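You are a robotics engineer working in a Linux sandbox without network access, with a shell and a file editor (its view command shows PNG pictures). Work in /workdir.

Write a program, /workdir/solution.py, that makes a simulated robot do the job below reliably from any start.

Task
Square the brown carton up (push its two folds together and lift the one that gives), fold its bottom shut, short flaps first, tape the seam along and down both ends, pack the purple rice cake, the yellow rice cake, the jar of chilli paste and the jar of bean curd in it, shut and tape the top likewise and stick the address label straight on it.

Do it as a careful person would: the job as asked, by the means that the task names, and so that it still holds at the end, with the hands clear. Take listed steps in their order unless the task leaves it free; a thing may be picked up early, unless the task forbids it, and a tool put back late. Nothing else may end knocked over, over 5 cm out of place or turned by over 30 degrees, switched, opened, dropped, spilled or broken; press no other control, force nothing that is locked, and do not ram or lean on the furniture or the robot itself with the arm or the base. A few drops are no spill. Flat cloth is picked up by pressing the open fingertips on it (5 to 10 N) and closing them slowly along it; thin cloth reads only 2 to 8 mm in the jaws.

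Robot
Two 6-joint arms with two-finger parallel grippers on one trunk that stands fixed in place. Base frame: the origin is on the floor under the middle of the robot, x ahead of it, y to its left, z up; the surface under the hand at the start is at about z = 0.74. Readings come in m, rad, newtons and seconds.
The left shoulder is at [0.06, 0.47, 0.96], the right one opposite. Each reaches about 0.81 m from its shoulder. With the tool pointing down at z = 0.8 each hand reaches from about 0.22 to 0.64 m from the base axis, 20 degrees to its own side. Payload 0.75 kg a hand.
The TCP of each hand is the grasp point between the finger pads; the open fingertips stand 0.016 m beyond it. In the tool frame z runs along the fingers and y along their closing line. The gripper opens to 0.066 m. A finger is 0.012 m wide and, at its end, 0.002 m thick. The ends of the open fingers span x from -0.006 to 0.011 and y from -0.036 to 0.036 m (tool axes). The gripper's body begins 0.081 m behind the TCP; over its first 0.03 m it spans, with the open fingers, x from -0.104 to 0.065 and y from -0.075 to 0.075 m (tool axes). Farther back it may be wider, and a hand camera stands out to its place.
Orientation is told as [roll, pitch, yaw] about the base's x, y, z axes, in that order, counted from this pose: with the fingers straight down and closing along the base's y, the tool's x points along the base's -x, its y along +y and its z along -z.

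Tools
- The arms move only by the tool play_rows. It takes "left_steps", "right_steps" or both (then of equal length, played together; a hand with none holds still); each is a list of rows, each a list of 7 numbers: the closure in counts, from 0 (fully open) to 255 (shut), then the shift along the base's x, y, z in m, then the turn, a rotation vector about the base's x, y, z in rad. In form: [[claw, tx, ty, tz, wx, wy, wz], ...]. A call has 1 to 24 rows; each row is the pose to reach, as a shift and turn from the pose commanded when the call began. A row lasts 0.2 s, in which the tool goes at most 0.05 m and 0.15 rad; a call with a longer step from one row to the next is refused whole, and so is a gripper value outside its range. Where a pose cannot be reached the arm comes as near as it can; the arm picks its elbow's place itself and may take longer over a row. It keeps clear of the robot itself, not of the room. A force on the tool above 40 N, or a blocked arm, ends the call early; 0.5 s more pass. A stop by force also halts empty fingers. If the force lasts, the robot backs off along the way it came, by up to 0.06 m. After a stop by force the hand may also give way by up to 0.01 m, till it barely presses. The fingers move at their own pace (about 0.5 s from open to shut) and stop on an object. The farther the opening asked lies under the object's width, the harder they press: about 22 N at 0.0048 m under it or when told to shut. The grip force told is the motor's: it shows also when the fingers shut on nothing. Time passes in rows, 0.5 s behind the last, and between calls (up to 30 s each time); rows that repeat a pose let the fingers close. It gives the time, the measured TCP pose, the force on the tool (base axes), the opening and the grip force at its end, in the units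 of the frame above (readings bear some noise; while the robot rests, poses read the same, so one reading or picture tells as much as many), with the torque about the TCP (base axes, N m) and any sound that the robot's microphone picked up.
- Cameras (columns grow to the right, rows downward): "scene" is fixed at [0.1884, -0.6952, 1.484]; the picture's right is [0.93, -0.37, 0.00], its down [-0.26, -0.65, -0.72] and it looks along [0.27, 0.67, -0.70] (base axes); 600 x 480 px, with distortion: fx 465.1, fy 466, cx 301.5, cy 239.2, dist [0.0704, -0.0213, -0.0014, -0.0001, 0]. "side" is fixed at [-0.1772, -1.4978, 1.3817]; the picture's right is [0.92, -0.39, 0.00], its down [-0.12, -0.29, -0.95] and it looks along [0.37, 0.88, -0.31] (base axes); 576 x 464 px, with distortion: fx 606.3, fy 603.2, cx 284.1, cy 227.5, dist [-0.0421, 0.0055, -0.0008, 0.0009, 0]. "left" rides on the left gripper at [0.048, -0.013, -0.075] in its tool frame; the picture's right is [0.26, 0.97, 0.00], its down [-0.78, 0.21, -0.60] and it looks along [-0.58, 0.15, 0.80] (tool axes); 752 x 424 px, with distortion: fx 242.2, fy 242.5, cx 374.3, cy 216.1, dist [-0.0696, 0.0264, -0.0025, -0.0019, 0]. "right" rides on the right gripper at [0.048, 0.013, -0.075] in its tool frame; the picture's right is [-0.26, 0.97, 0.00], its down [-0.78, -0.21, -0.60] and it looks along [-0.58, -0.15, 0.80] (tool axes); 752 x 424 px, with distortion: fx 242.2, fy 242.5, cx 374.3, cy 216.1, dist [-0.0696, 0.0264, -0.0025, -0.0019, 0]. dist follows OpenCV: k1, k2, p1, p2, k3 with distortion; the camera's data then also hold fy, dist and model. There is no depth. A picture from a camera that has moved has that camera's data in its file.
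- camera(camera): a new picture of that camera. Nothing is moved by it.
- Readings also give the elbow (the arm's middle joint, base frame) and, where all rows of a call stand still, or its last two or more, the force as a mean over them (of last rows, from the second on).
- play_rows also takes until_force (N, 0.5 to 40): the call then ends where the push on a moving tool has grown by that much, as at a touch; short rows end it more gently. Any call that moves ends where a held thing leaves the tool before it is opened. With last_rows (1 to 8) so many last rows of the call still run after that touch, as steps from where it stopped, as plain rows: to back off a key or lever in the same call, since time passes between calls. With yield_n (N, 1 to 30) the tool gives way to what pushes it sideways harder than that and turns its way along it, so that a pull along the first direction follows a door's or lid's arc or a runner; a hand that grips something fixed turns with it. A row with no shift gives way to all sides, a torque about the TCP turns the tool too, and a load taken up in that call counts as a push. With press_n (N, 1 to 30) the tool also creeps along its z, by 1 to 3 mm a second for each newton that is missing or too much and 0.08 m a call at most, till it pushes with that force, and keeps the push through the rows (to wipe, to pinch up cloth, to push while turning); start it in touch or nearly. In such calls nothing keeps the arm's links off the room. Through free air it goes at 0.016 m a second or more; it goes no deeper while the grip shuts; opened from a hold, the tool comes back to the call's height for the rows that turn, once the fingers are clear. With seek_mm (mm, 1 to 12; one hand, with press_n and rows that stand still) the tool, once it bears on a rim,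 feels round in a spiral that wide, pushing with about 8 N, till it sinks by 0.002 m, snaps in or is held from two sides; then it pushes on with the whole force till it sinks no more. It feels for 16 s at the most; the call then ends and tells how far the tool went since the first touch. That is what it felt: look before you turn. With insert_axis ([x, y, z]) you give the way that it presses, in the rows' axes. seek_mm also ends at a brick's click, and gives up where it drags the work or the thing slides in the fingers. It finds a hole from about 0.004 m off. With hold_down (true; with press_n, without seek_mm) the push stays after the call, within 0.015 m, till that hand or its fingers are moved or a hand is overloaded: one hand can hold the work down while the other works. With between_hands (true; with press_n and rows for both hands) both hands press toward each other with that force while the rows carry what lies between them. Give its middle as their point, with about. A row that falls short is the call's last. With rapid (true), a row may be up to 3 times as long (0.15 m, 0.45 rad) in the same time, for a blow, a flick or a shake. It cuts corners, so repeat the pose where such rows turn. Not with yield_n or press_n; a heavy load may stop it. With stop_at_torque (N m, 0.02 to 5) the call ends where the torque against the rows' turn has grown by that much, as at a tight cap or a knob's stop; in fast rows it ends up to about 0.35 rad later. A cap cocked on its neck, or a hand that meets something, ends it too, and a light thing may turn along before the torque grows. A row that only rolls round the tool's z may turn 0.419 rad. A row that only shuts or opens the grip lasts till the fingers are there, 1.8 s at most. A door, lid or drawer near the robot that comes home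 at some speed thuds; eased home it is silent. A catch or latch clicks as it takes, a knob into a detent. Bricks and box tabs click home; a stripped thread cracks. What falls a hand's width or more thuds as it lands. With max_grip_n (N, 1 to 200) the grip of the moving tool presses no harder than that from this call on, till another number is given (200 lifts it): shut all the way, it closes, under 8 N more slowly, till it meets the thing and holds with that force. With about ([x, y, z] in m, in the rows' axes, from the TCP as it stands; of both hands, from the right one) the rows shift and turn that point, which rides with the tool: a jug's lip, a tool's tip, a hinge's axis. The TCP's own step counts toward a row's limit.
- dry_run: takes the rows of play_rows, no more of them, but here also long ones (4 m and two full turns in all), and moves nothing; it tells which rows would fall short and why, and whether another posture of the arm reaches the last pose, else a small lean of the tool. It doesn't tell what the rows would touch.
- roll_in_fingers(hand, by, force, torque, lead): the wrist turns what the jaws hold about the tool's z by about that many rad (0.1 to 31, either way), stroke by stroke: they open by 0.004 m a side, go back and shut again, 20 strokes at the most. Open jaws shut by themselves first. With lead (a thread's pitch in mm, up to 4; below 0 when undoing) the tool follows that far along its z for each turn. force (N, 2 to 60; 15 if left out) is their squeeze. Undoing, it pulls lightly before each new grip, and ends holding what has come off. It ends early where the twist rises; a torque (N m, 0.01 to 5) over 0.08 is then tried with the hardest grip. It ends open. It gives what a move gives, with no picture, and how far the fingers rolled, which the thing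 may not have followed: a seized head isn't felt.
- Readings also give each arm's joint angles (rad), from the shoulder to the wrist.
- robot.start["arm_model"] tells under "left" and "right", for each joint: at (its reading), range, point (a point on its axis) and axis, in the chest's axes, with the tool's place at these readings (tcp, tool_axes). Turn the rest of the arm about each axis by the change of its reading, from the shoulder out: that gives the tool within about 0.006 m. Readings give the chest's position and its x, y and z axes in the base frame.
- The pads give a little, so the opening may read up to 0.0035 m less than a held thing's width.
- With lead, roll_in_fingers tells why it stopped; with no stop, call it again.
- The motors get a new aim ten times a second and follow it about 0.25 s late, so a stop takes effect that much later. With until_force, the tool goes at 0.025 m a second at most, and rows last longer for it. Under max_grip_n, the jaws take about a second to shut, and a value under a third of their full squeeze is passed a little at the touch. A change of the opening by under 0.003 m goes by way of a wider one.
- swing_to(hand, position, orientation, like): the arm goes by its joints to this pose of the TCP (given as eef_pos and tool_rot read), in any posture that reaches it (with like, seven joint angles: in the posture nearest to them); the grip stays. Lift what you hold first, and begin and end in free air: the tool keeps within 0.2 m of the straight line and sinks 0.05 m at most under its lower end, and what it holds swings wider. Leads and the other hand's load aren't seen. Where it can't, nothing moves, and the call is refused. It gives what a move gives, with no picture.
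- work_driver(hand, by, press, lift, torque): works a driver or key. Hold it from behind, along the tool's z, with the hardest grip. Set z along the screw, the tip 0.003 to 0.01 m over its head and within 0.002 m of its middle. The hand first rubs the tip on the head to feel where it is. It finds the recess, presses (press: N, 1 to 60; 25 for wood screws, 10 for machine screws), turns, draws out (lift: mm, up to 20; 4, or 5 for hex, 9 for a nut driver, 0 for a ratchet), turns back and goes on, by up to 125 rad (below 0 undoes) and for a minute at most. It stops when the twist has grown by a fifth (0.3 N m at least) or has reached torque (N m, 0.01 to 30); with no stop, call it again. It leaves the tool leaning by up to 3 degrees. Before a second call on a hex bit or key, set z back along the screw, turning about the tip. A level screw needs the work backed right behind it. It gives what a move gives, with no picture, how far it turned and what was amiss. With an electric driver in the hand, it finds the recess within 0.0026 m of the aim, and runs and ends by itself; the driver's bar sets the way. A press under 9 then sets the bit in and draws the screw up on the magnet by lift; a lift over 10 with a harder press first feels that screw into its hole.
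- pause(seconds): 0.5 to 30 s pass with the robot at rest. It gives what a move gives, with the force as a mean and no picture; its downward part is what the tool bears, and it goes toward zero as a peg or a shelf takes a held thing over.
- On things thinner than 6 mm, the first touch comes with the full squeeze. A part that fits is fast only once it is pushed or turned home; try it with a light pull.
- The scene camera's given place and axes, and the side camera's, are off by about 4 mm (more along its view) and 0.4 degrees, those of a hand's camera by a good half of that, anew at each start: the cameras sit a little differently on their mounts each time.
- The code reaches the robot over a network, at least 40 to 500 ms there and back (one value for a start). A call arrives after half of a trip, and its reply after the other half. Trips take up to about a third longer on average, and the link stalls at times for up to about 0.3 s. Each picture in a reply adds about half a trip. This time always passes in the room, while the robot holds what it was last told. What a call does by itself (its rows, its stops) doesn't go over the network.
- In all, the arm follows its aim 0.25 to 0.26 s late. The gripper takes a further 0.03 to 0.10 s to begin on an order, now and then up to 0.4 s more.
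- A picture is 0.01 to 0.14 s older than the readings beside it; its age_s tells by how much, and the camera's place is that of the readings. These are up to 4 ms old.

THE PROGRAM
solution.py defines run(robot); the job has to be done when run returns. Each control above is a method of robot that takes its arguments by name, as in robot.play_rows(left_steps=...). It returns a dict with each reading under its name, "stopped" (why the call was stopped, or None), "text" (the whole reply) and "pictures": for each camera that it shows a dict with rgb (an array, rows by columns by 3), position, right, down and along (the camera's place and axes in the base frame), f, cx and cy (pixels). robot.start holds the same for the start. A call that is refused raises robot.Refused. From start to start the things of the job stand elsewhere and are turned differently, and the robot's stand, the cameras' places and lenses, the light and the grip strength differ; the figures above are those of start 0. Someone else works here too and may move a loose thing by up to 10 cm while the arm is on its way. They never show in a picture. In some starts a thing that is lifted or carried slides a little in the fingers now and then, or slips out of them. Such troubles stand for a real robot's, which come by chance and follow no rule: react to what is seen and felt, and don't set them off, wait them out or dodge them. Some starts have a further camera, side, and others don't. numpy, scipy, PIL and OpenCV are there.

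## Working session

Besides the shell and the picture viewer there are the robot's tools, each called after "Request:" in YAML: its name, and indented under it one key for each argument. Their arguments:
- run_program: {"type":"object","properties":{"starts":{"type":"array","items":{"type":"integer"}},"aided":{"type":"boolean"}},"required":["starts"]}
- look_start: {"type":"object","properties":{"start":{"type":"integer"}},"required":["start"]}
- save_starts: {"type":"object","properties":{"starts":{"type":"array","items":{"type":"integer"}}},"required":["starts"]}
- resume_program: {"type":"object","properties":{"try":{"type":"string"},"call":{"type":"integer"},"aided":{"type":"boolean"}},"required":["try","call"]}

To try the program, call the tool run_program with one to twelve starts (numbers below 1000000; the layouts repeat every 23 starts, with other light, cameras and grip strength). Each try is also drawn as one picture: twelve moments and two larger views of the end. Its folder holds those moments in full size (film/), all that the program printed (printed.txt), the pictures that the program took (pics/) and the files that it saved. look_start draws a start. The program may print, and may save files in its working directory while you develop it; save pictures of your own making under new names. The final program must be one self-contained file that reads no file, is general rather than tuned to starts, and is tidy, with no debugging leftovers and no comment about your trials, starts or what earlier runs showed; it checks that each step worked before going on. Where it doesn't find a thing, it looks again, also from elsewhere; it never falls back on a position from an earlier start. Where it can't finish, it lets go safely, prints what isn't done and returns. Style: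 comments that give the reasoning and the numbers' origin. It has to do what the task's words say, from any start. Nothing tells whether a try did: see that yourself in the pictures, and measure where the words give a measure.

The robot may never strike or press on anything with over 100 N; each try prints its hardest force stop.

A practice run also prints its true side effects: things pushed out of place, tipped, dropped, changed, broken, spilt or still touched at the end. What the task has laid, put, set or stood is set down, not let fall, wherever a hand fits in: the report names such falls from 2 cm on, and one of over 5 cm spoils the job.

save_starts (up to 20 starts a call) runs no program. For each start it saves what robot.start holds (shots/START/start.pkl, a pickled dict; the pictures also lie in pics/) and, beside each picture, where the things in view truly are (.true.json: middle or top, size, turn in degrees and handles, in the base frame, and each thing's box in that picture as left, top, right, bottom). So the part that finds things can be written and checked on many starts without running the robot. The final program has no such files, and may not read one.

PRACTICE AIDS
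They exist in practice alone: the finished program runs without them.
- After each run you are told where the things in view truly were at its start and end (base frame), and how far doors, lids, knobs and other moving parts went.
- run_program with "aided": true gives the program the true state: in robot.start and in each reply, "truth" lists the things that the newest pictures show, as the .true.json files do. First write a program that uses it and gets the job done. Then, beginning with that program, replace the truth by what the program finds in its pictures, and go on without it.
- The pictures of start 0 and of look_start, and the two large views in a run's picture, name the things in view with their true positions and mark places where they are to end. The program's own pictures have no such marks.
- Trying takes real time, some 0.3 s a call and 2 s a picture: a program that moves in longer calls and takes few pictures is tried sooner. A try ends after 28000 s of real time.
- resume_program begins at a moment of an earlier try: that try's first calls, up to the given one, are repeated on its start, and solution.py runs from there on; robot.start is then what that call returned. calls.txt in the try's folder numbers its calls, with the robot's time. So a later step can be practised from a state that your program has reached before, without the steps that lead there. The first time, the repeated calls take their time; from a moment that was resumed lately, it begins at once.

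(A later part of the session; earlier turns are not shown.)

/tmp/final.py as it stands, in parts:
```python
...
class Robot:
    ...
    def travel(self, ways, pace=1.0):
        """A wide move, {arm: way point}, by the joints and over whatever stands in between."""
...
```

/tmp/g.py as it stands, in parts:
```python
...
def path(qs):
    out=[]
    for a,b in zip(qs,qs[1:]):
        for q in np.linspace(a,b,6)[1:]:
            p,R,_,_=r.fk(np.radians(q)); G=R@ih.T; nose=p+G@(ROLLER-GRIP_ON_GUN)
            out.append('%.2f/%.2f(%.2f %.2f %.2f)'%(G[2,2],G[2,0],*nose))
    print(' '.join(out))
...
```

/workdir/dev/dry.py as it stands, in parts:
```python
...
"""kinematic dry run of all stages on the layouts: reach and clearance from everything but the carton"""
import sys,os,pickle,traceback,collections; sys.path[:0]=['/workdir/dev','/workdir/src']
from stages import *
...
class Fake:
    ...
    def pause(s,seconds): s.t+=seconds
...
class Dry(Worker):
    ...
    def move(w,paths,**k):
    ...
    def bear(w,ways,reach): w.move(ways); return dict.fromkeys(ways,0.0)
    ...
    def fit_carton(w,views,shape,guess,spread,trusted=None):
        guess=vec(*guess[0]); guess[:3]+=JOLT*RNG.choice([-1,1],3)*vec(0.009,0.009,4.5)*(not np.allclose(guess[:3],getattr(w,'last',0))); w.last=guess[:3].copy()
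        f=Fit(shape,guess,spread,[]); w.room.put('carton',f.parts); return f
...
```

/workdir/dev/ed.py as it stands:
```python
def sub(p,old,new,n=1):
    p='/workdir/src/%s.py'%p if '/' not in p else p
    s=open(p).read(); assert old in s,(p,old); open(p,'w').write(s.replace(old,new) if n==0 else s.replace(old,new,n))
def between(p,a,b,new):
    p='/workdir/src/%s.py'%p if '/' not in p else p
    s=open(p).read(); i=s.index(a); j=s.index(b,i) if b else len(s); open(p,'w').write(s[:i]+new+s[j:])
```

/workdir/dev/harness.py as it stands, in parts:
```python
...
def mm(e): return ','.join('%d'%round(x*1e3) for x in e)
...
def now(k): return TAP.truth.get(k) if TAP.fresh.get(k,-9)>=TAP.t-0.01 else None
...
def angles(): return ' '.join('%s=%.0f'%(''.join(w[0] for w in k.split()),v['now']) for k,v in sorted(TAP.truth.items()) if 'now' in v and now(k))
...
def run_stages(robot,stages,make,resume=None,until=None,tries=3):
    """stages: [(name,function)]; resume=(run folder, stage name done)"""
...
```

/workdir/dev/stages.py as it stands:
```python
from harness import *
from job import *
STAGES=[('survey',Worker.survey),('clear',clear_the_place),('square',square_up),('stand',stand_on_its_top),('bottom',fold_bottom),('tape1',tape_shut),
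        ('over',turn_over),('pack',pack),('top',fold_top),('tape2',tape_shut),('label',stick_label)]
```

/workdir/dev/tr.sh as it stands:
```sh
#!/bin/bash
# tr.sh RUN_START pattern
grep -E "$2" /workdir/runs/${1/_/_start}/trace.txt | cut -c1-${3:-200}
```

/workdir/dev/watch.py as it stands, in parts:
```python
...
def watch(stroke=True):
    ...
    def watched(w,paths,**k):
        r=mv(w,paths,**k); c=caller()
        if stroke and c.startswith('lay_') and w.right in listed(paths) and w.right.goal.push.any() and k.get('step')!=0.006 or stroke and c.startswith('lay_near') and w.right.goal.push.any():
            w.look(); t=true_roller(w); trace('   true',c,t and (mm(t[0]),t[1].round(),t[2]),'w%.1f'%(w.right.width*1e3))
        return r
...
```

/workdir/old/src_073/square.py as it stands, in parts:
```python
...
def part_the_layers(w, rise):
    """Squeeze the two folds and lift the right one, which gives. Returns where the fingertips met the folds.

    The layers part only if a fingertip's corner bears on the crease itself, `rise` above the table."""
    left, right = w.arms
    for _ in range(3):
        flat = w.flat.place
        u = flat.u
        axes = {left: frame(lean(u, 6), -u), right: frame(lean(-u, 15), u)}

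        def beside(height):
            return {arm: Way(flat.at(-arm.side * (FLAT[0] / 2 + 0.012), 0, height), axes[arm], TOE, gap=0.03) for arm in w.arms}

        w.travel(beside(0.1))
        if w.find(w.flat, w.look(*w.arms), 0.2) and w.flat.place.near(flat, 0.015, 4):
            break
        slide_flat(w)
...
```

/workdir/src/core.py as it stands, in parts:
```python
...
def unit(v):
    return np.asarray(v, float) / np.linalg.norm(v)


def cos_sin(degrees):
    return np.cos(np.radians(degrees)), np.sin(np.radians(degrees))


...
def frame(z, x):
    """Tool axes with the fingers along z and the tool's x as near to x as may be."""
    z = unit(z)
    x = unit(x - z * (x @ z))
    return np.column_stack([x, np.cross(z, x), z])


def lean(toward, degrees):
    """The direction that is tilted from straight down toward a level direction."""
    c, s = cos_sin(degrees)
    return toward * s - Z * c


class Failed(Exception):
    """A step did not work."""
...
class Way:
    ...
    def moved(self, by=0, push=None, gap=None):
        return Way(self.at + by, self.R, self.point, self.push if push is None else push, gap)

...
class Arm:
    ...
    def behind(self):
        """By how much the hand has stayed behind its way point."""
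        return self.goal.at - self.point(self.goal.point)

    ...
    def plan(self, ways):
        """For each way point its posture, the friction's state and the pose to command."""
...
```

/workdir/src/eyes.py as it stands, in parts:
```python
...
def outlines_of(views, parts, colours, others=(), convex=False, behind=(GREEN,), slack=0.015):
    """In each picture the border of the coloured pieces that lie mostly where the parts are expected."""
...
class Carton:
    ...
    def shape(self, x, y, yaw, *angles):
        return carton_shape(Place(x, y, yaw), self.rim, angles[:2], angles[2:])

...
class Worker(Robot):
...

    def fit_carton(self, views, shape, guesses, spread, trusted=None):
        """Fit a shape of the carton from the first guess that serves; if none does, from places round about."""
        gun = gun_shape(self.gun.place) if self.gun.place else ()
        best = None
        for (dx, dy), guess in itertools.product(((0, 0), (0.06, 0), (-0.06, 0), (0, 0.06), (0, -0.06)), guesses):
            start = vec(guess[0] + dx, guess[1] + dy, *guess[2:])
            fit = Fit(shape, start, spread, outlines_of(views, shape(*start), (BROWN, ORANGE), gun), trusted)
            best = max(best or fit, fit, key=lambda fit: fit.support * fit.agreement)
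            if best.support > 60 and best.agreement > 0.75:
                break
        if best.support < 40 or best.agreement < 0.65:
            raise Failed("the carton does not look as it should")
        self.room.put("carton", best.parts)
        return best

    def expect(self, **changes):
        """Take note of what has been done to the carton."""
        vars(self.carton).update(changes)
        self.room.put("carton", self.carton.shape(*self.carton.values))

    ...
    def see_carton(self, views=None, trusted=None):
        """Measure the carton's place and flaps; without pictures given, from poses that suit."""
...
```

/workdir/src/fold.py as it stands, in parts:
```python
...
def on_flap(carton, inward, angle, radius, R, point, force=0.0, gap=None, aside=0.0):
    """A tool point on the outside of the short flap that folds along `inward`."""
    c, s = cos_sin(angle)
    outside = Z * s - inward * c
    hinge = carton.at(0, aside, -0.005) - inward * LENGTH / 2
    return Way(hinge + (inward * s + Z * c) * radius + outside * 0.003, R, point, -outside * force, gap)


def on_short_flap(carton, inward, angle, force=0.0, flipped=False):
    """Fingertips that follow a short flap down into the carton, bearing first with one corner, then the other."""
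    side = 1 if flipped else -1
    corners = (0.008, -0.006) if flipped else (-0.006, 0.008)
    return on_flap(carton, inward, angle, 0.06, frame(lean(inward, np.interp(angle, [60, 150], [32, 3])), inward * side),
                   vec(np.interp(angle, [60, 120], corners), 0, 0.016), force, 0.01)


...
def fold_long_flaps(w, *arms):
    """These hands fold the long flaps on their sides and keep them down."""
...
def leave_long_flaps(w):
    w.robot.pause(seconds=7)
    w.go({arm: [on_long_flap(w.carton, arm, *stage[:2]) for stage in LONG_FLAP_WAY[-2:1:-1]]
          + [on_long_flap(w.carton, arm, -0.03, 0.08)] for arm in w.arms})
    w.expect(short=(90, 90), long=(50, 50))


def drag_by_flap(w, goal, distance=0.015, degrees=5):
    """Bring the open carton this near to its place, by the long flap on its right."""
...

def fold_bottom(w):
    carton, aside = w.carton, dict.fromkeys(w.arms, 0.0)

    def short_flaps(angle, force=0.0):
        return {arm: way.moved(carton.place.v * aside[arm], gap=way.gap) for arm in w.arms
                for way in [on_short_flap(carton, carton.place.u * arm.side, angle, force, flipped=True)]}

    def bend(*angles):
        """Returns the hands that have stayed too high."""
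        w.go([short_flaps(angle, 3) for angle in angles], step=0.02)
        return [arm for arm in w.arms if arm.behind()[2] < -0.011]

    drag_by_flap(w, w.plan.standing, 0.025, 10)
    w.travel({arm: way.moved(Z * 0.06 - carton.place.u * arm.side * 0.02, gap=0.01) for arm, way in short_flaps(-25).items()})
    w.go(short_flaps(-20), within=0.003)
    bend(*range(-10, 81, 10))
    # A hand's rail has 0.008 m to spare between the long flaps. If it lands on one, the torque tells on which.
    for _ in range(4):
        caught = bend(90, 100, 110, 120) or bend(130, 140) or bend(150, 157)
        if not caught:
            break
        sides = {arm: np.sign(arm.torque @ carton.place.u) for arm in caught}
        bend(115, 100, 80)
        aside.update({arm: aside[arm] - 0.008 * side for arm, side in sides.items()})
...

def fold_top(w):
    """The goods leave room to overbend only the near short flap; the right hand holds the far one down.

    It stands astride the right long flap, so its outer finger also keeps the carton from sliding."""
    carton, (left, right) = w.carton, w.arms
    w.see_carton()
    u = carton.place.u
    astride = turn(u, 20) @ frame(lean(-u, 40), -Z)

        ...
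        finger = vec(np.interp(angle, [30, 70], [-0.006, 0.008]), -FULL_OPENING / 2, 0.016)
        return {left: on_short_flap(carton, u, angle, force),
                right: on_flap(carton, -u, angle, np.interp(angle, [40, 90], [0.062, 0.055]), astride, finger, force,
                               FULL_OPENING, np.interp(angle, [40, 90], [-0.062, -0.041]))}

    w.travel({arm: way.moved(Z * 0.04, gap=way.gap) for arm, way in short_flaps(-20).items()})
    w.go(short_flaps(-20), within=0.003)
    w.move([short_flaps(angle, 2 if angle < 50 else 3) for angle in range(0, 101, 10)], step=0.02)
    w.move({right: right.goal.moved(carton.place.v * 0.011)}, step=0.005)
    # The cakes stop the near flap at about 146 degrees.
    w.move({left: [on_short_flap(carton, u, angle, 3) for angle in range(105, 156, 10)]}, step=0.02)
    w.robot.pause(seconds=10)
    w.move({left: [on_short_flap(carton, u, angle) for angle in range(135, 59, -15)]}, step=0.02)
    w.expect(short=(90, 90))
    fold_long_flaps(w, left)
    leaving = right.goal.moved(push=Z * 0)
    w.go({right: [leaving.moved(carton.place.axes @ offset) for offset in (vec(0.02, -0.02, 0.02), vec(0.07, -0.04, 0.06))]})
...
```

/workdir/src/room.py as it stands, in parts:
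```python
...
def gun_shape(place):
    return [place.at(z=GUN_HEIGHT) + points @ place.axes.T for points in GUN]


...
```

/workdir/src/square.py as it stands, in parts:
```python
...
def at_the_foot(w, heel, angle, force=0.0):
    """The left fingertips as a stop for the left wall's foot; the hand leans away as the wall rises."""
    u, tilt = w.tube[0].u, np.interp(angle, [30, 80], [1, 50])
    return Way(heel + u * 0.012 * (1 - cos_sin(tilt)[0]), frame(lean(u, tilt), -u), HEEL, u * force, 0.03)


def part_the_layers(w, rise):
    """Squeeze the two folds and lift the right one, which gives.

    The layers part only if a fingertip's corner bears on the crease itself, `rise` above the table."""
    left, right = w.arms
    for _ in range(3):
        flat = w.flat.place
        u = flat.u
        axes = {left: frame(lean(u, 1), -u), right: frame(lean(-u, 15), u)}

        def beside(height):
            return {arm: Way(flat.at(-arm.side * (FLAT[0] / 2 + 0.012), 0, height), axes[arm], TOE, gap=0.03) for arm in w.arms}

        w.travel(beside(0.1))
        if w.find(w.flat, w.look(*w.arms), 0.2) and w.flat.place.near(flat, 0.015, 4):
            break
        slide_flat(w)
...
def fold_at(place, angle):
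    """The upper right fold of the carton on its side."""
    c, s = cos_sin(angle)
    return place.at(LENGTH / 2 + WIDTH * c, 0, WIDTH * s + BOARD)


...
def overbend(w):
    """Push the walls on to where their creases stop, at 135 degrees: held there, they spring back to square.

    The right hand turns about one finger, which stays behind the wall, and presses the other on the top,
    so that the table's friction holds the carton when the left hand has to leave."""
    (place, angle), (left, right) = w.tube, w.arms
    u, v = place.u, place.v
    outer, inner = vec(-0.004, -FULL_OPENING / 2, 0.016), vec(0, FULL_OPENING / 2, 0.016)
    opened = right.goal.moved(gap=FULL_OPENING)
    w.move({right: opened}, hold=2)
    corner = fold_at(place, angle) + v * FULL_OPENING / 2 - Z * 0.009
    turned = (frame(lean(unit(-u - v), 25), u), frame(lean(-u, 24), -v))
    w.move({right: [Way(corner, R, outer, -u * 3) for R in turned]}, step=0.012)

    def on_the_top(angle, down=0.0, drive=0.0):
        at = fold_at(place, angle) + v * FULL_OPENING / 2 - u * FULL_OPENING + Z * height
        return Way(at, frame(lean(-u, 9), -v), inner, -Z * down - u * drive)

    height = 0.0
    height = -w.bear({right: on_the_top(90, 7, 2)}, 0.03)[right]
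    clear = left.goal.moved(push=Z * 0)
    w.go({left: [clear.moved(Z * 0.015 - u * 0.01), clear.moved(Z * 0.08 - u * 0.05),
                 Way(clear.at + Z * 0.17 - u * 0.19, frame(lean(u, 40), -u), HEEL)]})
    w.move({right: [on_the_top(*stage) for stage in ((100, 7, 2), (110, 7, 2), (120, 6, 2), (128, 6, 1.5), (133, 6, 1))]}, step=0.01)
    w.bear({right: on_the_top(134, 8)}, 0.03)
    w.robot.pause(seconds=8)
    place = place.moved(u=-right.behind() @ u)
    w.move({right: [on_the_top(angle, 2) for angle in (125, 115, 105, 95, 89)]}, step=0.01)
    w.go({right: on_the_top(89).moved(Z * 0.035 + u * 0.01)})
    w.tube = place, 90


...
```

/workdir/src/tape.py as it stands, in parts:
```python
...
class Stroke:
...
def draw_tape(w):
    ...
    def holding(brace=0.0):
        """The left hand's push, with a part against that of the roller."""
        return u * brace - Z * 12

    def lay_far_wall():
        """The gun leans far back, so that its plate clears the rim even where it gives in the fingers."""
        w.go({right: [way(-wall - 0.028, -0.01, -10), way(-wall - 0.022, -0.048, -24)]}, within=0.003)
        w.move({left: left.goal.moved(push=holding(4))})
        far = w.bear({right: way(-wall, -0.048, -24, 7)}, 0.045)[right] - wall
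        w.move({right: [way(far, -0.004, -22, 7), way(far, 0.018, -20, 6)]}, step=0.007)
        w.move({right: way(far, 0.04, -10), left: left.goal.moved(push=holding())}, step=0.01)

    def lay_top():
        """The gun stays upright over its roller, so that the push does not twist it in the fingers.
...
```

```bash
cd /workdir; awk '$1>=655 && $1<=712' runs/074_start5/trace.txt | cut -c1-175 | head -24; echo; dev/tr.sh 074_12 "true lay_far|align|lay_far_wall|true lay_top" 110 | head -22
```

```text
 660 #318 stand_back:224 l p391.1,-3.9,831.5 e-1,0,-3 F2,-2,1 w66 | r p391.4,-3.5,834.1 e-1,0,0 F1,0,0 w66
 660 carton [ 0.39  -0.004] [-34.  -5.  -0. -17. -19.] 286/0.86 true u4 v-8 yaw-1 tilt90 btf=-18 bw=92 fbf=90 ftf=-25 ltf=-0 lw=88 rbf=90 rtf=0 rw=88
 668 #322 fold_top:135 l p270.9,76.3,943.3 e0,1,-2 F0,-1,2 w10 | r p477.6,-137.0,944.1 e2,-1,-3 F0,0,0 w66
 669 #323 fold_top:136 l p271.7,75.0,904.5 e1,-1,0 F0,0,2 w10 | r p478.2,-137.5,905.3 e3,-2,-1 F1,0,1 w66
 670 #324 fold_top:136 r p474.5,-137.5,904.0 e-1,-2,-3 F1,0,-1 w66
 671 #325 fold_top:136 r p473.8,-134.5,904.1 e-1,1,-3 F0,0,-1 w66
 672 #326 fold_top:136 r p475.5,-134.3,908.0 e0,1,1 F0,0,-2 w66
 675 #327 fold_top:137 l p337.2,29.3,842.7 e-3,0,1 F-3,4,4 w10 | r p438.6,-79.6,881.8 e17,-5,39 F-7,-15,32 w66
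 677 #328 fold_top:138 r p448.7,-73.2,880.0 e21,-8,37 F-8,-14,29 w66
 679 #329 fold_top:140 l p316.2,45.7,798.6 e2,-1,2 F2,-2,4 w10
 692 #331 fold_top:142 l p333.2,33.9,880.2 e1,-1,-2 F2,-3,0 w10
 699 #333 fold_long_flaps:43 l p439.2,131.7,940.4 e1,0,-1 F1,-1,1 w60
 700 #334 fold_long_flaps:44 l p433.5,122.8,918.2 e0,0,0 F1,0,1 w60
 702 #335 fold_long_flaps:46 l p411.8,83.1,915.6 e12,10,-5 F8,4,1 w60
 704 #336 fold_long_flaps:46 l p411.2,81.5,913.7 e20,21,-1 F3,12,4 w59
 704 (fold_long_flaps:48) a long flap jams on a short one
 704 FAILED in top  fold:144 fold:48
 704  l p411.2,81.5,913.7 e20,21,-1 F3,12,4 w59 | r p442.0,-68.6,856.5 e14,-3,14 F2,-5,9 w66
 704 bbf=90 btf=19 bw=91 fbf=90 ftf=-24 lbf=90 ltf=79 lw=89 rtf=86
 707 #340 let_go:14 l p423.9,100.6,922.2 e5,6,0 F2,-1,1 w60
 709 #341 let_go:14 l p435.7,120.5,1016.6 e0,-2,-3 F0,0,-2 w60
 711 #342 let_go:14 r p426.9,-99.7,867.5 e3,1,7 F0,-2,0 w66

 398 align moved 0,-10,5 left over -1,2,-1
 401 #267 lay_far_wall:140 r p516.2,-176.6,888.0 e3,-1,-1 F-6,-1,-6 w22
 402 #268 lay_far_wall:140 r p511.8,-174.5,890.0 e-1,1,1 F-6,-1,-6 w22
 402 #269 lay_far_wall:141 l p324.3,-34.4,941.9 e-1,-1,2 F-3,3,15 w66
 404 #270 lay_far_wall:142 r p494.2,-162.1,883.8 e-1,0,-5 F13,-2,-3 w23
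 408    true lay_far_wall:143 ('81,11,25', array([-0.,  2.]), -23) w21.7
 408 #272 lay_far_wall:143 r p466.4,-132.4,959.8 e-28,29,5 F0,0,-6 w22
 409 #273 lay_far_wall:144 r p495.7,-159.4,975.9 e1,2,-1 F7,2,-1 w22 | l p324.3,-34.5,941.8 e-1,-1,2 F0,-2,15 
 418    true lay_top:153 ('57,0,14', array([-3.,  1.]), 13) w21.7
 424    true lay_top:155 ('-82,2,14', array([-2.,  1.]), 18) w21.7
 546 align moved 0,-5,1 left over -4,-3,2
 549 #357 lay_far_wall:140 r p509.2,-178.7,894.6 e0,-1,6 F-6,-1,-6 w22
 550 #358 lay_far_wall:140 r p511.9,-178.2,890.4 e3,-1,1 F-1,0,-3 w22
 550 #359 lay_far_wall:140 r p505.2,-177.8,886.4 e-4,0,-3 F-6,-1,-6 w22
 551 #360 lay_far_wall:140 r p508.7,-178.7,885.4 e0,-1,-4 F2,0,-4 w22
 552 #361 lay_far_wall:141 l p313.6,-35.7,941.4 e-1,-1,1 F-4,3,18 w66
 554 #362 lay_far_wall:142 r p492.3,-164.8,882.8 e1,0,-6 F14,-4,-3 w23
 557    true lay_far_wall:143 ('84,3,25', array([0., 2.]), -23) w21.9
 557 #364 lay_far_wall:143 r p466.0,-138.4,959.0 e-26,27,4 F-4,-1,-6 w22
 559 #365 lay_far_wall:144 r p491.2,-164.4,968.2 e-1,1,-9 F6,2,-1 w22 | l p313.7,-35.8,941.5 e-1,-1,1 F-2,1,18
 567    true lay_top:153 ('56,-4,14', array([-4.,  1.]), 14) w21.9
 573    true lay_top:155 ('-86,-1,14', array([-3.,  1.]), 18) w21.9
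```

```bash
cd /workdir; python3 dev/show.py 074_5 | tr ' ' '\n' | tail -24 | tr '\n' ' '; python3 dev/show.py 074_5 m21:m15 -c 3 -s 0.7; grep -h "fold_top:13[78]\|fold_top:1[12][0-9]" runs/07[34]_start*/trace.txt | grep "| r\|138" | awk '{print $3,$(NF-3),$(NF-2),$(NF-1)}' | grep ":137\|:120\|:121" | head -20
```

```text
349s 350l 351r 352s 353l 354r 356s 357l 358r 375s 376l 377r 383s 384l 385r 398s 399l 400r 406s 407l 408r 422s 423l 424r (672, 1578, 3)
fold_top:120 p444.9,-97.7,846.9 e12,-10,4 F2,-3,7
fold_top:120 p436.4,-100.9,844.8 e5,-3,2 F-2,-2,6
fold_top:120 p453.6,-92.8,875.9 e18,-9,33 F-8,-14,32
fold_top:120 p450.3,-89.2,849.9 e17,-11,7 F3,-2,9
fold_top:137 p442.4,-99.2,849.0 e10,-7,6 F0,-4,9
fold_top:137 p442.1,-89.4,845.4 e3,-3,3 F-2,-2,6
fold_top:137 p445.1,-93.1,856.7 e15,-7,14 F4,-1,8
fold_top:137 p438.6,-79.6,881.8 e17,-5,39 F-7,-15,32
fold_top:137 p431.4,-49.5,881.8 e12,-2,39 F-8,-14,32
fold_top:137 p436.7,-38.0,881.5 e14,-2,39 F-4,-9,33
```

View /workdir/pics/t.png

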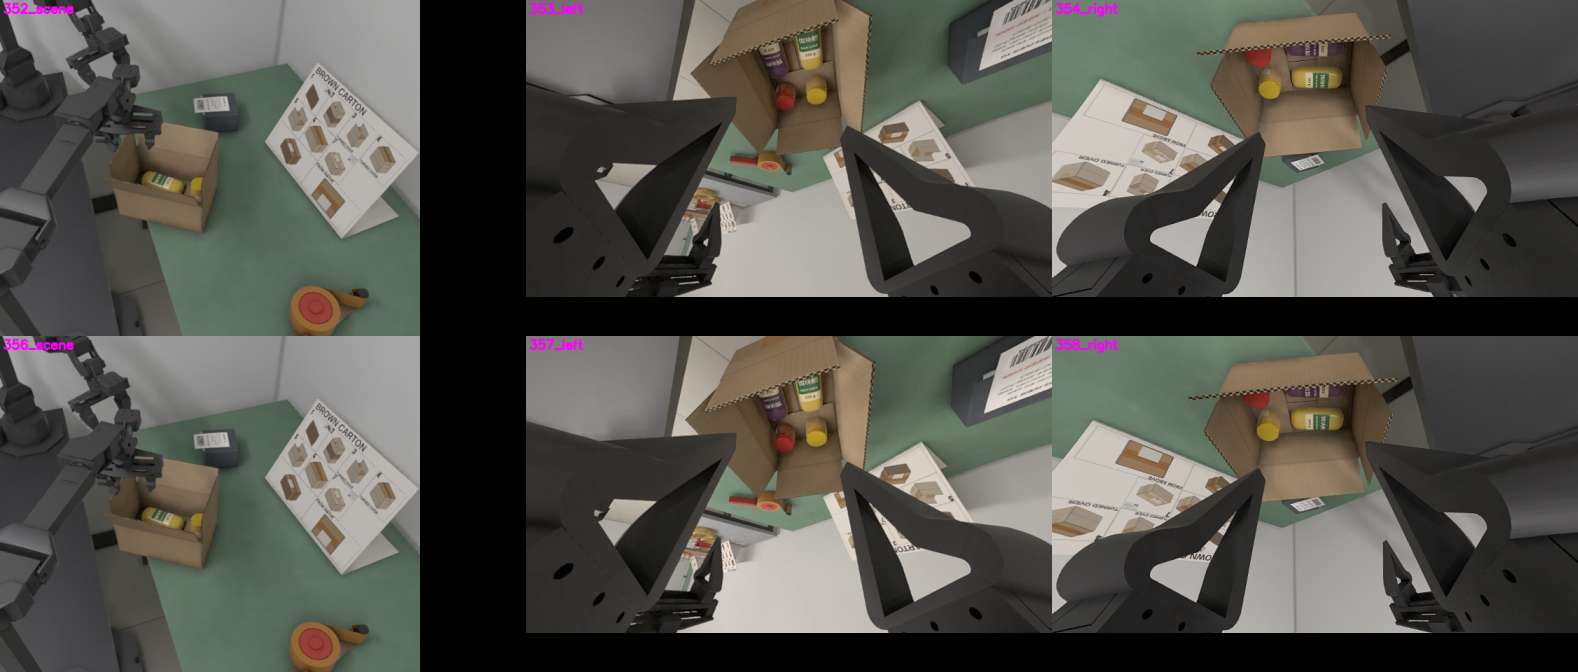

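```bash
cd /workdir; cat > /tmp/e4.py <<'EOF'
import sys; sys.path.insert(0,'/workdir/dev')
from ed import *
sub('square',"np.interp(angle, [30, 80], [1, 50])","np.interp(angle, [36, 80], [6, 50])")
sub('square',"frame(lean(u, 1), -u), right","frame(lean(u, 6), -u), right")
between('square',"    turned = (frame(","    clear = left.goal",'''    turned = (frame(lean(unit(-u - v), 25), u), frame(lean(-u, 24), -v), frame(lean(-u, 3), -v))
    w.move({right: [Way(corner, R, outer, -u * 3) for R in turned]}, step=0.012)

    def on_the_top(angle, down=0.0, drive=0.0):
        at = fold_at(place, angle) + v * FULL_OPENING / 2 - u * FULL_OPENING + Z * height
        return Way(at, frame(lean(-u, -4), -v), inner, -Z * down - u * drive)

    height = 0.0
    height = -w.bear({right: on_the_top(88, 11, 2.5)}, 0.03)[right]
''')
sub('square',"((100, 7, 2), (110, 7, 2), (120, 6, 2), (128, 6, 1.5), (133, 6, 1))","((100, 11, 1.5), (110, 10, 1), (120, 8, 1), (128, 7, 1), (133, 7, 0.5))")
sub('square',"""    The right hand turns about one finger, which stays behind the wall, and presses the other on the top,
    so that the table's friction holds the carton when the left hand has to leave.\"\"\"""","""    The right hand turns about one finger, which stays at the fold, and presses the other on the top,
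    so that friction holds the carton when the left hand has to leave.\"\"\"""")
sub('square',"[on_the_top(angle, 2) for angle in","[on_the_top(angle, 4) for angle in")
between('eyes',"    def fit_carton(self","    def expect(",'''    def fit_carton(self, views, shape, guesses, spread, trusted=None):
        """The best fit of a shape of the carton from these guesses; if none serves, from places round about."""
        gun = gun_shape(self.gun.place) if self.gun.place else ()
        fits = []
        for dx, dy in ((0, 0), (0.06, 0), (-0.06, 0), (0, 0.06), (0, -0.06)):
            for x, y, *rest in guesses:
                start = vec(x + dx, y + dy, *rest)
                fits.append(Fit(shape, start, spread, outlines_of(views, shape(*start), (BROWN, ORANGE), gun), trusted))
            best = max(fits, key=lambda fit: fit.support * fit.agreement)
            if best.support > 60 and best.agreement > 0.8:
                break
        if best.support < 40 or best.agreement < 0.65:
            raise Failed("the carton does not look as it should")
        self.room.put("carton", best.parts)
        return best

''')
between('fold',"def fold_bottom(w):","def fold_top(w):",'''def bend_short_flaps(w):
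    """Both hands bend the short flaps far into the empty carton. Returns whether they got there."""
    carton, aside = w.carton, dict.fromkeys(w.arms, 0.0)

    def short_flaps(angle, force=0.0):
        return {arm: way.moved(carton.place.v * aside[arm], gap=way.gap) for arm in w.arms
                for way in [on_short_flap(carton, carton.place.u * arm.side, angle, force, flipped=True)]}

    def bend(*angles):
        """Returns the hands that have stayed behind."""
        w.go([short_flaps(angle, 3) for angle in angles], step=0.02)
        return [arm for arm in w.arms if np.linalg.norm(arm.behind()) > 0.014]

    w.travel({arm: way.moved(Z * 0.06 - carton.place.u * arm.side * 0.02, gap=0.01) for arm, way in short_flaps(-25).items()})
    w.go(short_flaps(-20), within=0.003)
    bent, angle = False, 70
    if not (bend(-10, 10, 30) or bend(40, 50) or bend(60, 70)):
        # A hand's rail has 0.008 m to spare between the long flaps. If it lands on one, the torque tells on which.
        for _ in range(3):
            caught = bend(80, 90, 100, 110, 120) or bend(130, 140) or bend(150, 157)
            if not caught:
                w.robot.pause(seconds=7)
                bent, angle = True, 150
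                break
            sides = {arm: np.sign(arm.torque @ carton.place.u) for arm in caught}
            bend(115, 100, 70)
            aside.update({arm: aside[arm] - 0.008 * side for arm, side in sides.items()})
            bend(70)
    w.move([short_flaps(angle) for angle in range(angle, 59, -10)], step=0.02)
    w.go({arm: arm.goal.moved(Z * 0.08) for arm in w.arms})
    return bent


def fold_bottom(w):
    for _ in range(4):
        w.see_carton()
        drag_by_flap(w, w.plan.standing, 0.025, 10)
        if bend_short_flaps(w):
            break
    else:
        raise Failed("the short flaps do not go down")
    w.expect(short=(90, 90))
    w.see_carton()
    drag_by_flap(w, w.plan.taping)
    fold_long_flaps(w, *w.arms)
    leave_long_flaps(w)


''')
between('fold',"    def short_flaps(angle, force=0.0):\n        \"\"\"On its way down","    w.move({right: right.goal.moved(carton.place.v * 0.011)}",'''    def short_flaps(angle, force=0.0):
        """On its way down the outer finger keeps 0.015 m from the wall, and the hand's body outside the long flap's end."""
        finger = vec(np.interp(angle, [30, 70], [-0.006, 0.008]), -FULL_OPENING / 2, 0.016)
        radius = min(0.062, inside / cos_sin(max(angle, 1))[1])
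        return {left: on_short_flap(carton, u, angle, force),
                right: on_flap(carton, -u, angle, radius, astride, finger, force * 0.062 / radius,
                               FULL_OPENING, np.interp(angle, [40, 90], [-0.062, -0.041]))}

    inside = 0.044
    w.travel({arm: way.moved(Z * 0.04, gap=way.gap) for arm, way in short_flaps(-20).items()})
    w.go(short_flaps(-20), within=0.003)
    w.move([short_flaps(angle, 2) for angle in range(0, 41, 10)], step=0.02)
    for inside in (0.044, 0.034, 0.026):
        w.go([short_flaps(angle, 3) for angle in range(50, 101, 10)], step=0.02)
        if right.behind()[2] > -0.016:
            break
        w.go([short_flaps(angle, 2) for angle in (70, 45)], step=0.02)
    else:
        raise Failed("the far short flap does not go down")
''')
sub('tape',"""        w.move({left: left.goal.moved(push=holding(4))})
        far = w.bear({right: way(-wall, -0.048, -24, 7)}, 0.045)[right] - wall
        w.move({right: [way(far, -0.004, -22, 7), way(far, 0.018, -20, 6)]}, step=0.007)
""","""        w.move({left: left.goal.moved(push=holding(4))})
        far = w.bear({right: way(-wall, -0.048, -24, 7)}, 0.045)[right] - wall
        for z in (-0.047, -0.035, -0.024, -0.013, -0.002):
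            w.move({right: way(far, z, -23, 7), left: left.goal}, step=0.007)
        w.move({right: way(far, 0.018, -20, 6)}, step=0.007)
""")
sub('/workdir/dev/watch.py',"'w%.1f'%(w.right.width*1e3))","'w%.1f'%(w.right.width*1e3),now('brown carton') and (mm(now('brown carton')['centre']),now('brown carton')['tilt']),angles() if 'far' in c else '')")
EOF
python3 /tmp/e4.py; cat > solution.py <<'EOF'
import sys; sys.path.insert(0,'/workdir/dev')
from watch import *
def run(robot):
    watch()
    run_stages(robot,STAGES,Worker,resume=('runs/074_start12','bottom'),until='tape1',tries=1)
EOF
JOLT=1 python3 dev/dry.py 0 2 12
```

```text
0 t=772 flat -0.13 pack -0.025 route put_in l 12 |
2 t=783 flat -0.17 pack -0.075 | part_the_layers/l/feeder -5 square_up/l/feeder -5 take_label/l/slab -21
12 t=802 flat -0.18 pack -0.025 route put_in l 13 | stand_on_its_top/l/slab -20
```

Request:
resume_program:
  try: "runs/074_start12"
  call: 230
  aided: true

```text
start 12: the program ran to its end; ended at 500 s after 98 calls; force stops 0; side effects: none; picture: runs/075_start12/film.png
truly, at the start (base frame, m): brown carton middle [0.268, -0.081, 0.742], turned -84.0 degrees; purple rice cake middle [0.284, 0.106, 0.758], turned -84.0 degrees; brown carton inside top [0.219, -0.086, 0.828], turned -84.0 degrees; yellow rice cake middle [0.315, 0.249, 0.758], turned 160.0 degrees; jar of chilli paste middle [0.469, 0.104, 0.769], turned -98.0 degrees; jar of bean curd middle [0.545, -0.028, 0.769], turned -179.0 degrees; address label middle [0.549, 0.219, 0.815], turned -93.0 degrees; brown carton left top flap middle [0.359, -0.037, 0.749], turned to 0.0 degrees (shut 90.0, open 0.0); brown carton front top flap middle [0.367, -0.071, 0.742], turned to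 0.0 degrees (shut 90.0, open 0.0); brown carton left wall middle [0.265, -0.046, 0.749], turned to 2.0 degrees (shut 90.0, open 0.0); brown carton back top flap middle [0.383, -0.24, 0.752], turned to 0.0 degrees (shut 90.0, open 0.0); brown carton left bottom flap middle [0.17, -0.056, 0.749], turned to 0.0 degrees (shut 90.0, open 0.0); brown carton back wall middle [0.285, -0.25, 0.752], turned to 178.0 degrees (shut 90.0, open 0.0); brown carton front bottom flap middle [0.17, -0.091, 0.742], turned to 0.0 degrees (shut 90.0, open 0.0); brown carton right top flap middle [0.383, -0.276, 0.745], turned to -0.0 degrees (shut 90.0, open 0.0); brown carton right wall middle [0.289, -0.285, 0.745], turned to 2.0 degrees (shut 90.0, open 0.0)
truly, at the end (base frame, m): brown carton middle [0.339, -0.148, 0.881], turned -35.0 degrees; purple rice cake middle [0.502, 0.38, 0.758], turned 62.0 degrees; brown carton inside top [0.389, -0.078, 0.931], turned -35.0 degrees; yellow rice cake middle [0.315, 0.249, 0.758], turned 160.0 degrees; jar of chilli paste middle [0.405, 0.312, 0.769], turned -126.0 degrees; jar of bean curd middle [0.404, 0.22, 0.769], turned -129.0 degrees; address label middle [0.549, 0.219, 0.815], turned -93.0 degrees; brown carton right bottom flap middle [0.457, -0.124, 0.932], turned to 91.1 degrees (shut 90.0, open 0.0); brown carton left bottom flap middle [0.327, -0.035, 0.93], turned to 94.0 degrees (shut 90.0, open 0.0); brown carton right wall middle [0.491, -0.15, 0.881], turned to 87.7 degrees (shut 90.0, open 0.0); brown carton front bottom flap middle [0.364, -0.113, 0.937], turned to 90.3 degrees (shut 90.0, open 0.0); brown carton left wall middle [0.293, -0.009, 0.881], turned to 87.7 degrees (shut 90.0, open 0.0); brown carton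 back bottom flap middle [0.42, -0.046, 0.937], turned to 90.3 degrees (shut 90.0, open 0.0); brown carton right top flap middle [0.491, -0.15, 0.787], turned to 0.2 degrees (shut 90.0, open 0.0); brown carton back wall middle [0.445, -0.011, 0.881], turned to 92.3 degrees (shut 90.0, open 0.0); brown carton left top flap middle [0.293, -0.009, 0.787], turned to -0.1 degrees (shut 90.0, open 0.0)
truly, parts that move: brown carton left top flap turns from 90 (shut) to 0 (open) degrees: 0 at the start, -0.2 to 0 on the way, -0.1 at the end; brown carton front top flap turns from 90 (shut) to 0 (open) degrees: 0 at the start, -2.4 to 1 on the way, 0.7 at the end; brown carton left wall turns from 90 (shut) to 0 (open) degrees: 2 at the start, 2 to 135 on the way, 87.7 at the end; brown carton back top flap turns from 90 (shut) to 0 (open) degrees: 0 at the start, -1.3 to 3.3 on the way, 0.3 at the end; brown carton left bottom flap turns from 90 (shut) to 0 (open) degrees: 0 at the start, -0.5 to 156.3 on the way, 94 at the end; brown carton back wall turns from 90 (shut) to 0 (open) degrees: 178 at the start, 45 to 178 on the way, 92.3 at the end; brown carton front bottom flap turns from 90 (shut) to 0 (open) degrees: 0 at the start, 0 to 90.4 on the way, 90.3 at the end; brown carton right top flap turns from 90 (shut) to 0 (open) degrees: -0 at the start, -0 to 0.3 on the way, 0.2 at the end
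tape1@328
```

```bash
cd /workdir; dev/tr.sh 075_12 "lay_far|align|shut fit|carton \[|bare|true lay" 165 | sed 's/bbf=.*rw=/rw=/' | head -40
```

```text
 350 carton [ 0.389 -0.08 ] [-37.  90.  90.  50.  48.] 409/0.96 true u1 v1 yaw1 tilt90 rw=88
 391 carton [ 0.383 -0.084] [-37.  90.  90.  43.  51.] 165/0.81 true u3 v8 yaw1 tilt90 rw=88
 399 shut fit 190/0.73 1,4 bbf=90 bw=92 fbf=90 ftf=0 lbf=94 ltf=-0 lw=88 rbf=91
 399 align moved 0,-4,4 left over -1,1,-1
 402 #265 lay_far_wall:140 r p511.4,-177.6,890.8 e1,-1,2 F-6,-2,-7 w22
 403 #266 lay_far_wall:141 l p317.3,-36.9,941.5 e-2,-1,2 F-4,4,16 w65
 405 #267 lay_far_wall:142 r p493.2,-161.9,884.1 e0,1,-5 F12,-4,-4 w23
 405    true lay_far_wall:144 ('136,-2,-59', array([-2.,  1.]), -18) w23.4 ('339,-149,881', 90) rw=88
 405 #269 lay_far_wall:144 r p492.2,-162.8,885.0 e0,0,-5 F11,-3,-3 w23 | l p317.1,-37.1,941.5 e-2,-1,2 F-5,5,17 w65
 406    true lay_far_wall:144 ('137,0,-47', array([-3.,  1.]), -18) w23.4 ('339,-149,881', 90) rw=88
 406 #271 lay_far_wall:144 r p492.7,-162.0,896.4 e0,1,-6 F2,-5,-7 w23 | l p317.1,-37.2,941.6 e-2,-1,2 F-4,4,17 w65
 408    true lay_far_wall:144 ('138,-2,-30', array([-0.,  0.]), -17) w23.4 ('339,-149,881', 90) bbf=90 bw=92 fbf=90 ftf=1 lbf=94 ltf=-0 lw=88 rbf=91
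 408 #273 lay_far_wall:144 r p492.3,-161.7,913.4 e0,1,0 F0,-5,-7 w23 | l p317.1,-37.2,941.5 e-2,-1,2 F-4,5,17 w65
 409    true lay_far_wall:144 ('137,-3,-19', array([-0.,  0.]), -17) w23.4 ('339,-149,881', 90) bbf=90 bw=92 fbf=90 ftf=1 lbf=94 ltf=-0 lw=88 rbf=91
 409 #275 lay_far_wall:144 r p491.9,-162.5,924.8 e-1,0,1 F0,-6,-8 w23 | l p317.1,-37.2,941.5 e-2,-1,2 F-5,5,17 w66
 410    true lay_far_wall:144 ('138,-3,-8', array([-0.,  0.]), -17) w23.4 ('339,-149,881', 90) bbf=90 bw=92 fbf=90 ftf=1 lbf=94 ltf=-0 lw=88 rbf=91
 410 #277 lay_far_wall:144 r p491.3,-163.0,936.4 e-1,0,1 F0,-7,-7 w23 | l p317.0,-37.2,941.6 e-2,-1,2 F-5,5,18 w66
 412    true lay_far_wall:145 ('85,9,26', array([-1.,  1.]), -23) w21.8 ('339,-149,881', 90) bbf=90 bw=92 fbf=90 ftf=1 lbf=94 ltf=-0 lw=88 rbf=91
 412 #279 lay_far_wall:145 r p469.5,-135.7,960.6 e-23,27,6 F1,1,-4 w22
 414 #280 lay_far_wall:146 r p492.1,-162.0,970.7 e-1,1,-6 F5,1,-2 w22 | l p317.2,-37.5,941.6 e-2,-2,2 F-1,0,18 w66
 422    true lay_top:155 ('60,-3,13', array([-3.,  0.]), 14) w21.8 ('339,-149,881', 90) 
 428    true lay_top:157 ('-81,1,13', array([-2.,  0.]), 18) w21.8 ('339,-148,881', 90) 
 443    true lay_near_wall:170 ('-91,6,14', array([-1., -2.]), 67) w22.4 ('338,-151,881', 90) 
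 451    true lay_near_wall:175 ('-132,8,-26', array([-1., -1.]), 60) w23.0 ('338,-151,881', 90) 
 452    true lay_near_wall:175 ('-131,6,-28', array([-2., -3.]), 59) w23.7 ('338,-151,881', 90) 
 459    true lay_near_wall:177 ('-132,9,-59', array([-4., -4.]), 58) w23.9 ('341,-153,881', 90) 
 462    true lay_near_wall:178 ('-147,6,-49', array([-4., -2.]), 25) w23.8 ('342,-152,881', 90) 
 496 carton [ 0.386 -0.083] [-37.  90.  90.  90.  82.] 398/0.90 true u1 v4 yaw2 tilt90 rw=88
 498 #322 bare_spots:205 l p289.1,-10.2,939.2 e-1,1,2 F1,-3,2 w66 | r p484.7,-156.0,935.8 e3,-1,-1 F-3,-1,-2 w66
 498 bare []
```

```bash
cd /workdir; python3 dev/show.py 075_12 | cut -c1-400
```

```text
268s 269l 270r 273r 275r 279r 294s 295l 301s 302l 307s 309s 311s 313s 315s 317s 323s 326s 333s 339s 341s 344s 346s 358s 359l 360r 362s 363l 364r 365s 366l 367r
```

```bash
cd /workdir; python3 dev/show.py 075_12 295 302 301 -c 3 -s 0.7
```

```text
(336, 1578, 3)
```

View /workdir/pics/t.png

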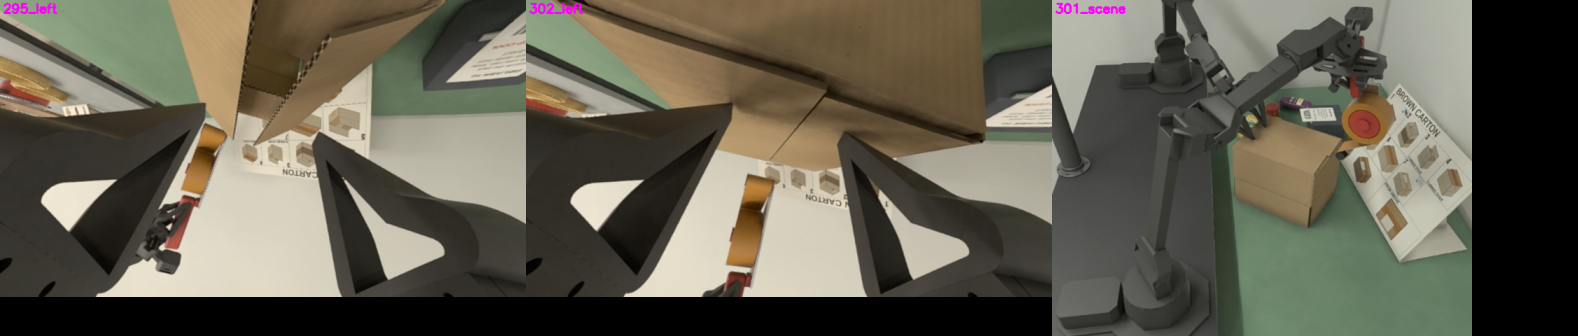

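```bash
cd /workdir; cat > /tmp/e5.py <<'EOF'
import sys; sys.path.insert(0,'/workdir/dev')
from ed import *
sub('tape',"""way(-wall, -0.048, -24, 7)}, 0.045)[right] - wall
        for z in (-0.047, -0.035, -0.024, -0.013, -0.002):
            w.move({right: way(far, z, -23, 7), left: left.goal}, step=0.007)
""","""way(-wall, -0.048, -24, 8)}, 0.045)[right] - wall
        for z in (-0.036, -0.025, -0.014, -0.003):
            w.move({right: way(far, z, -23, 8)}, step=0.006)
""")
sub('/workdir/dev/watch.py',"angles() if 'far' in c else ''","''")
EOF
python3 /tmp/e5.py; cp dev/stub.py solution.py
```

```text
(no output)
```

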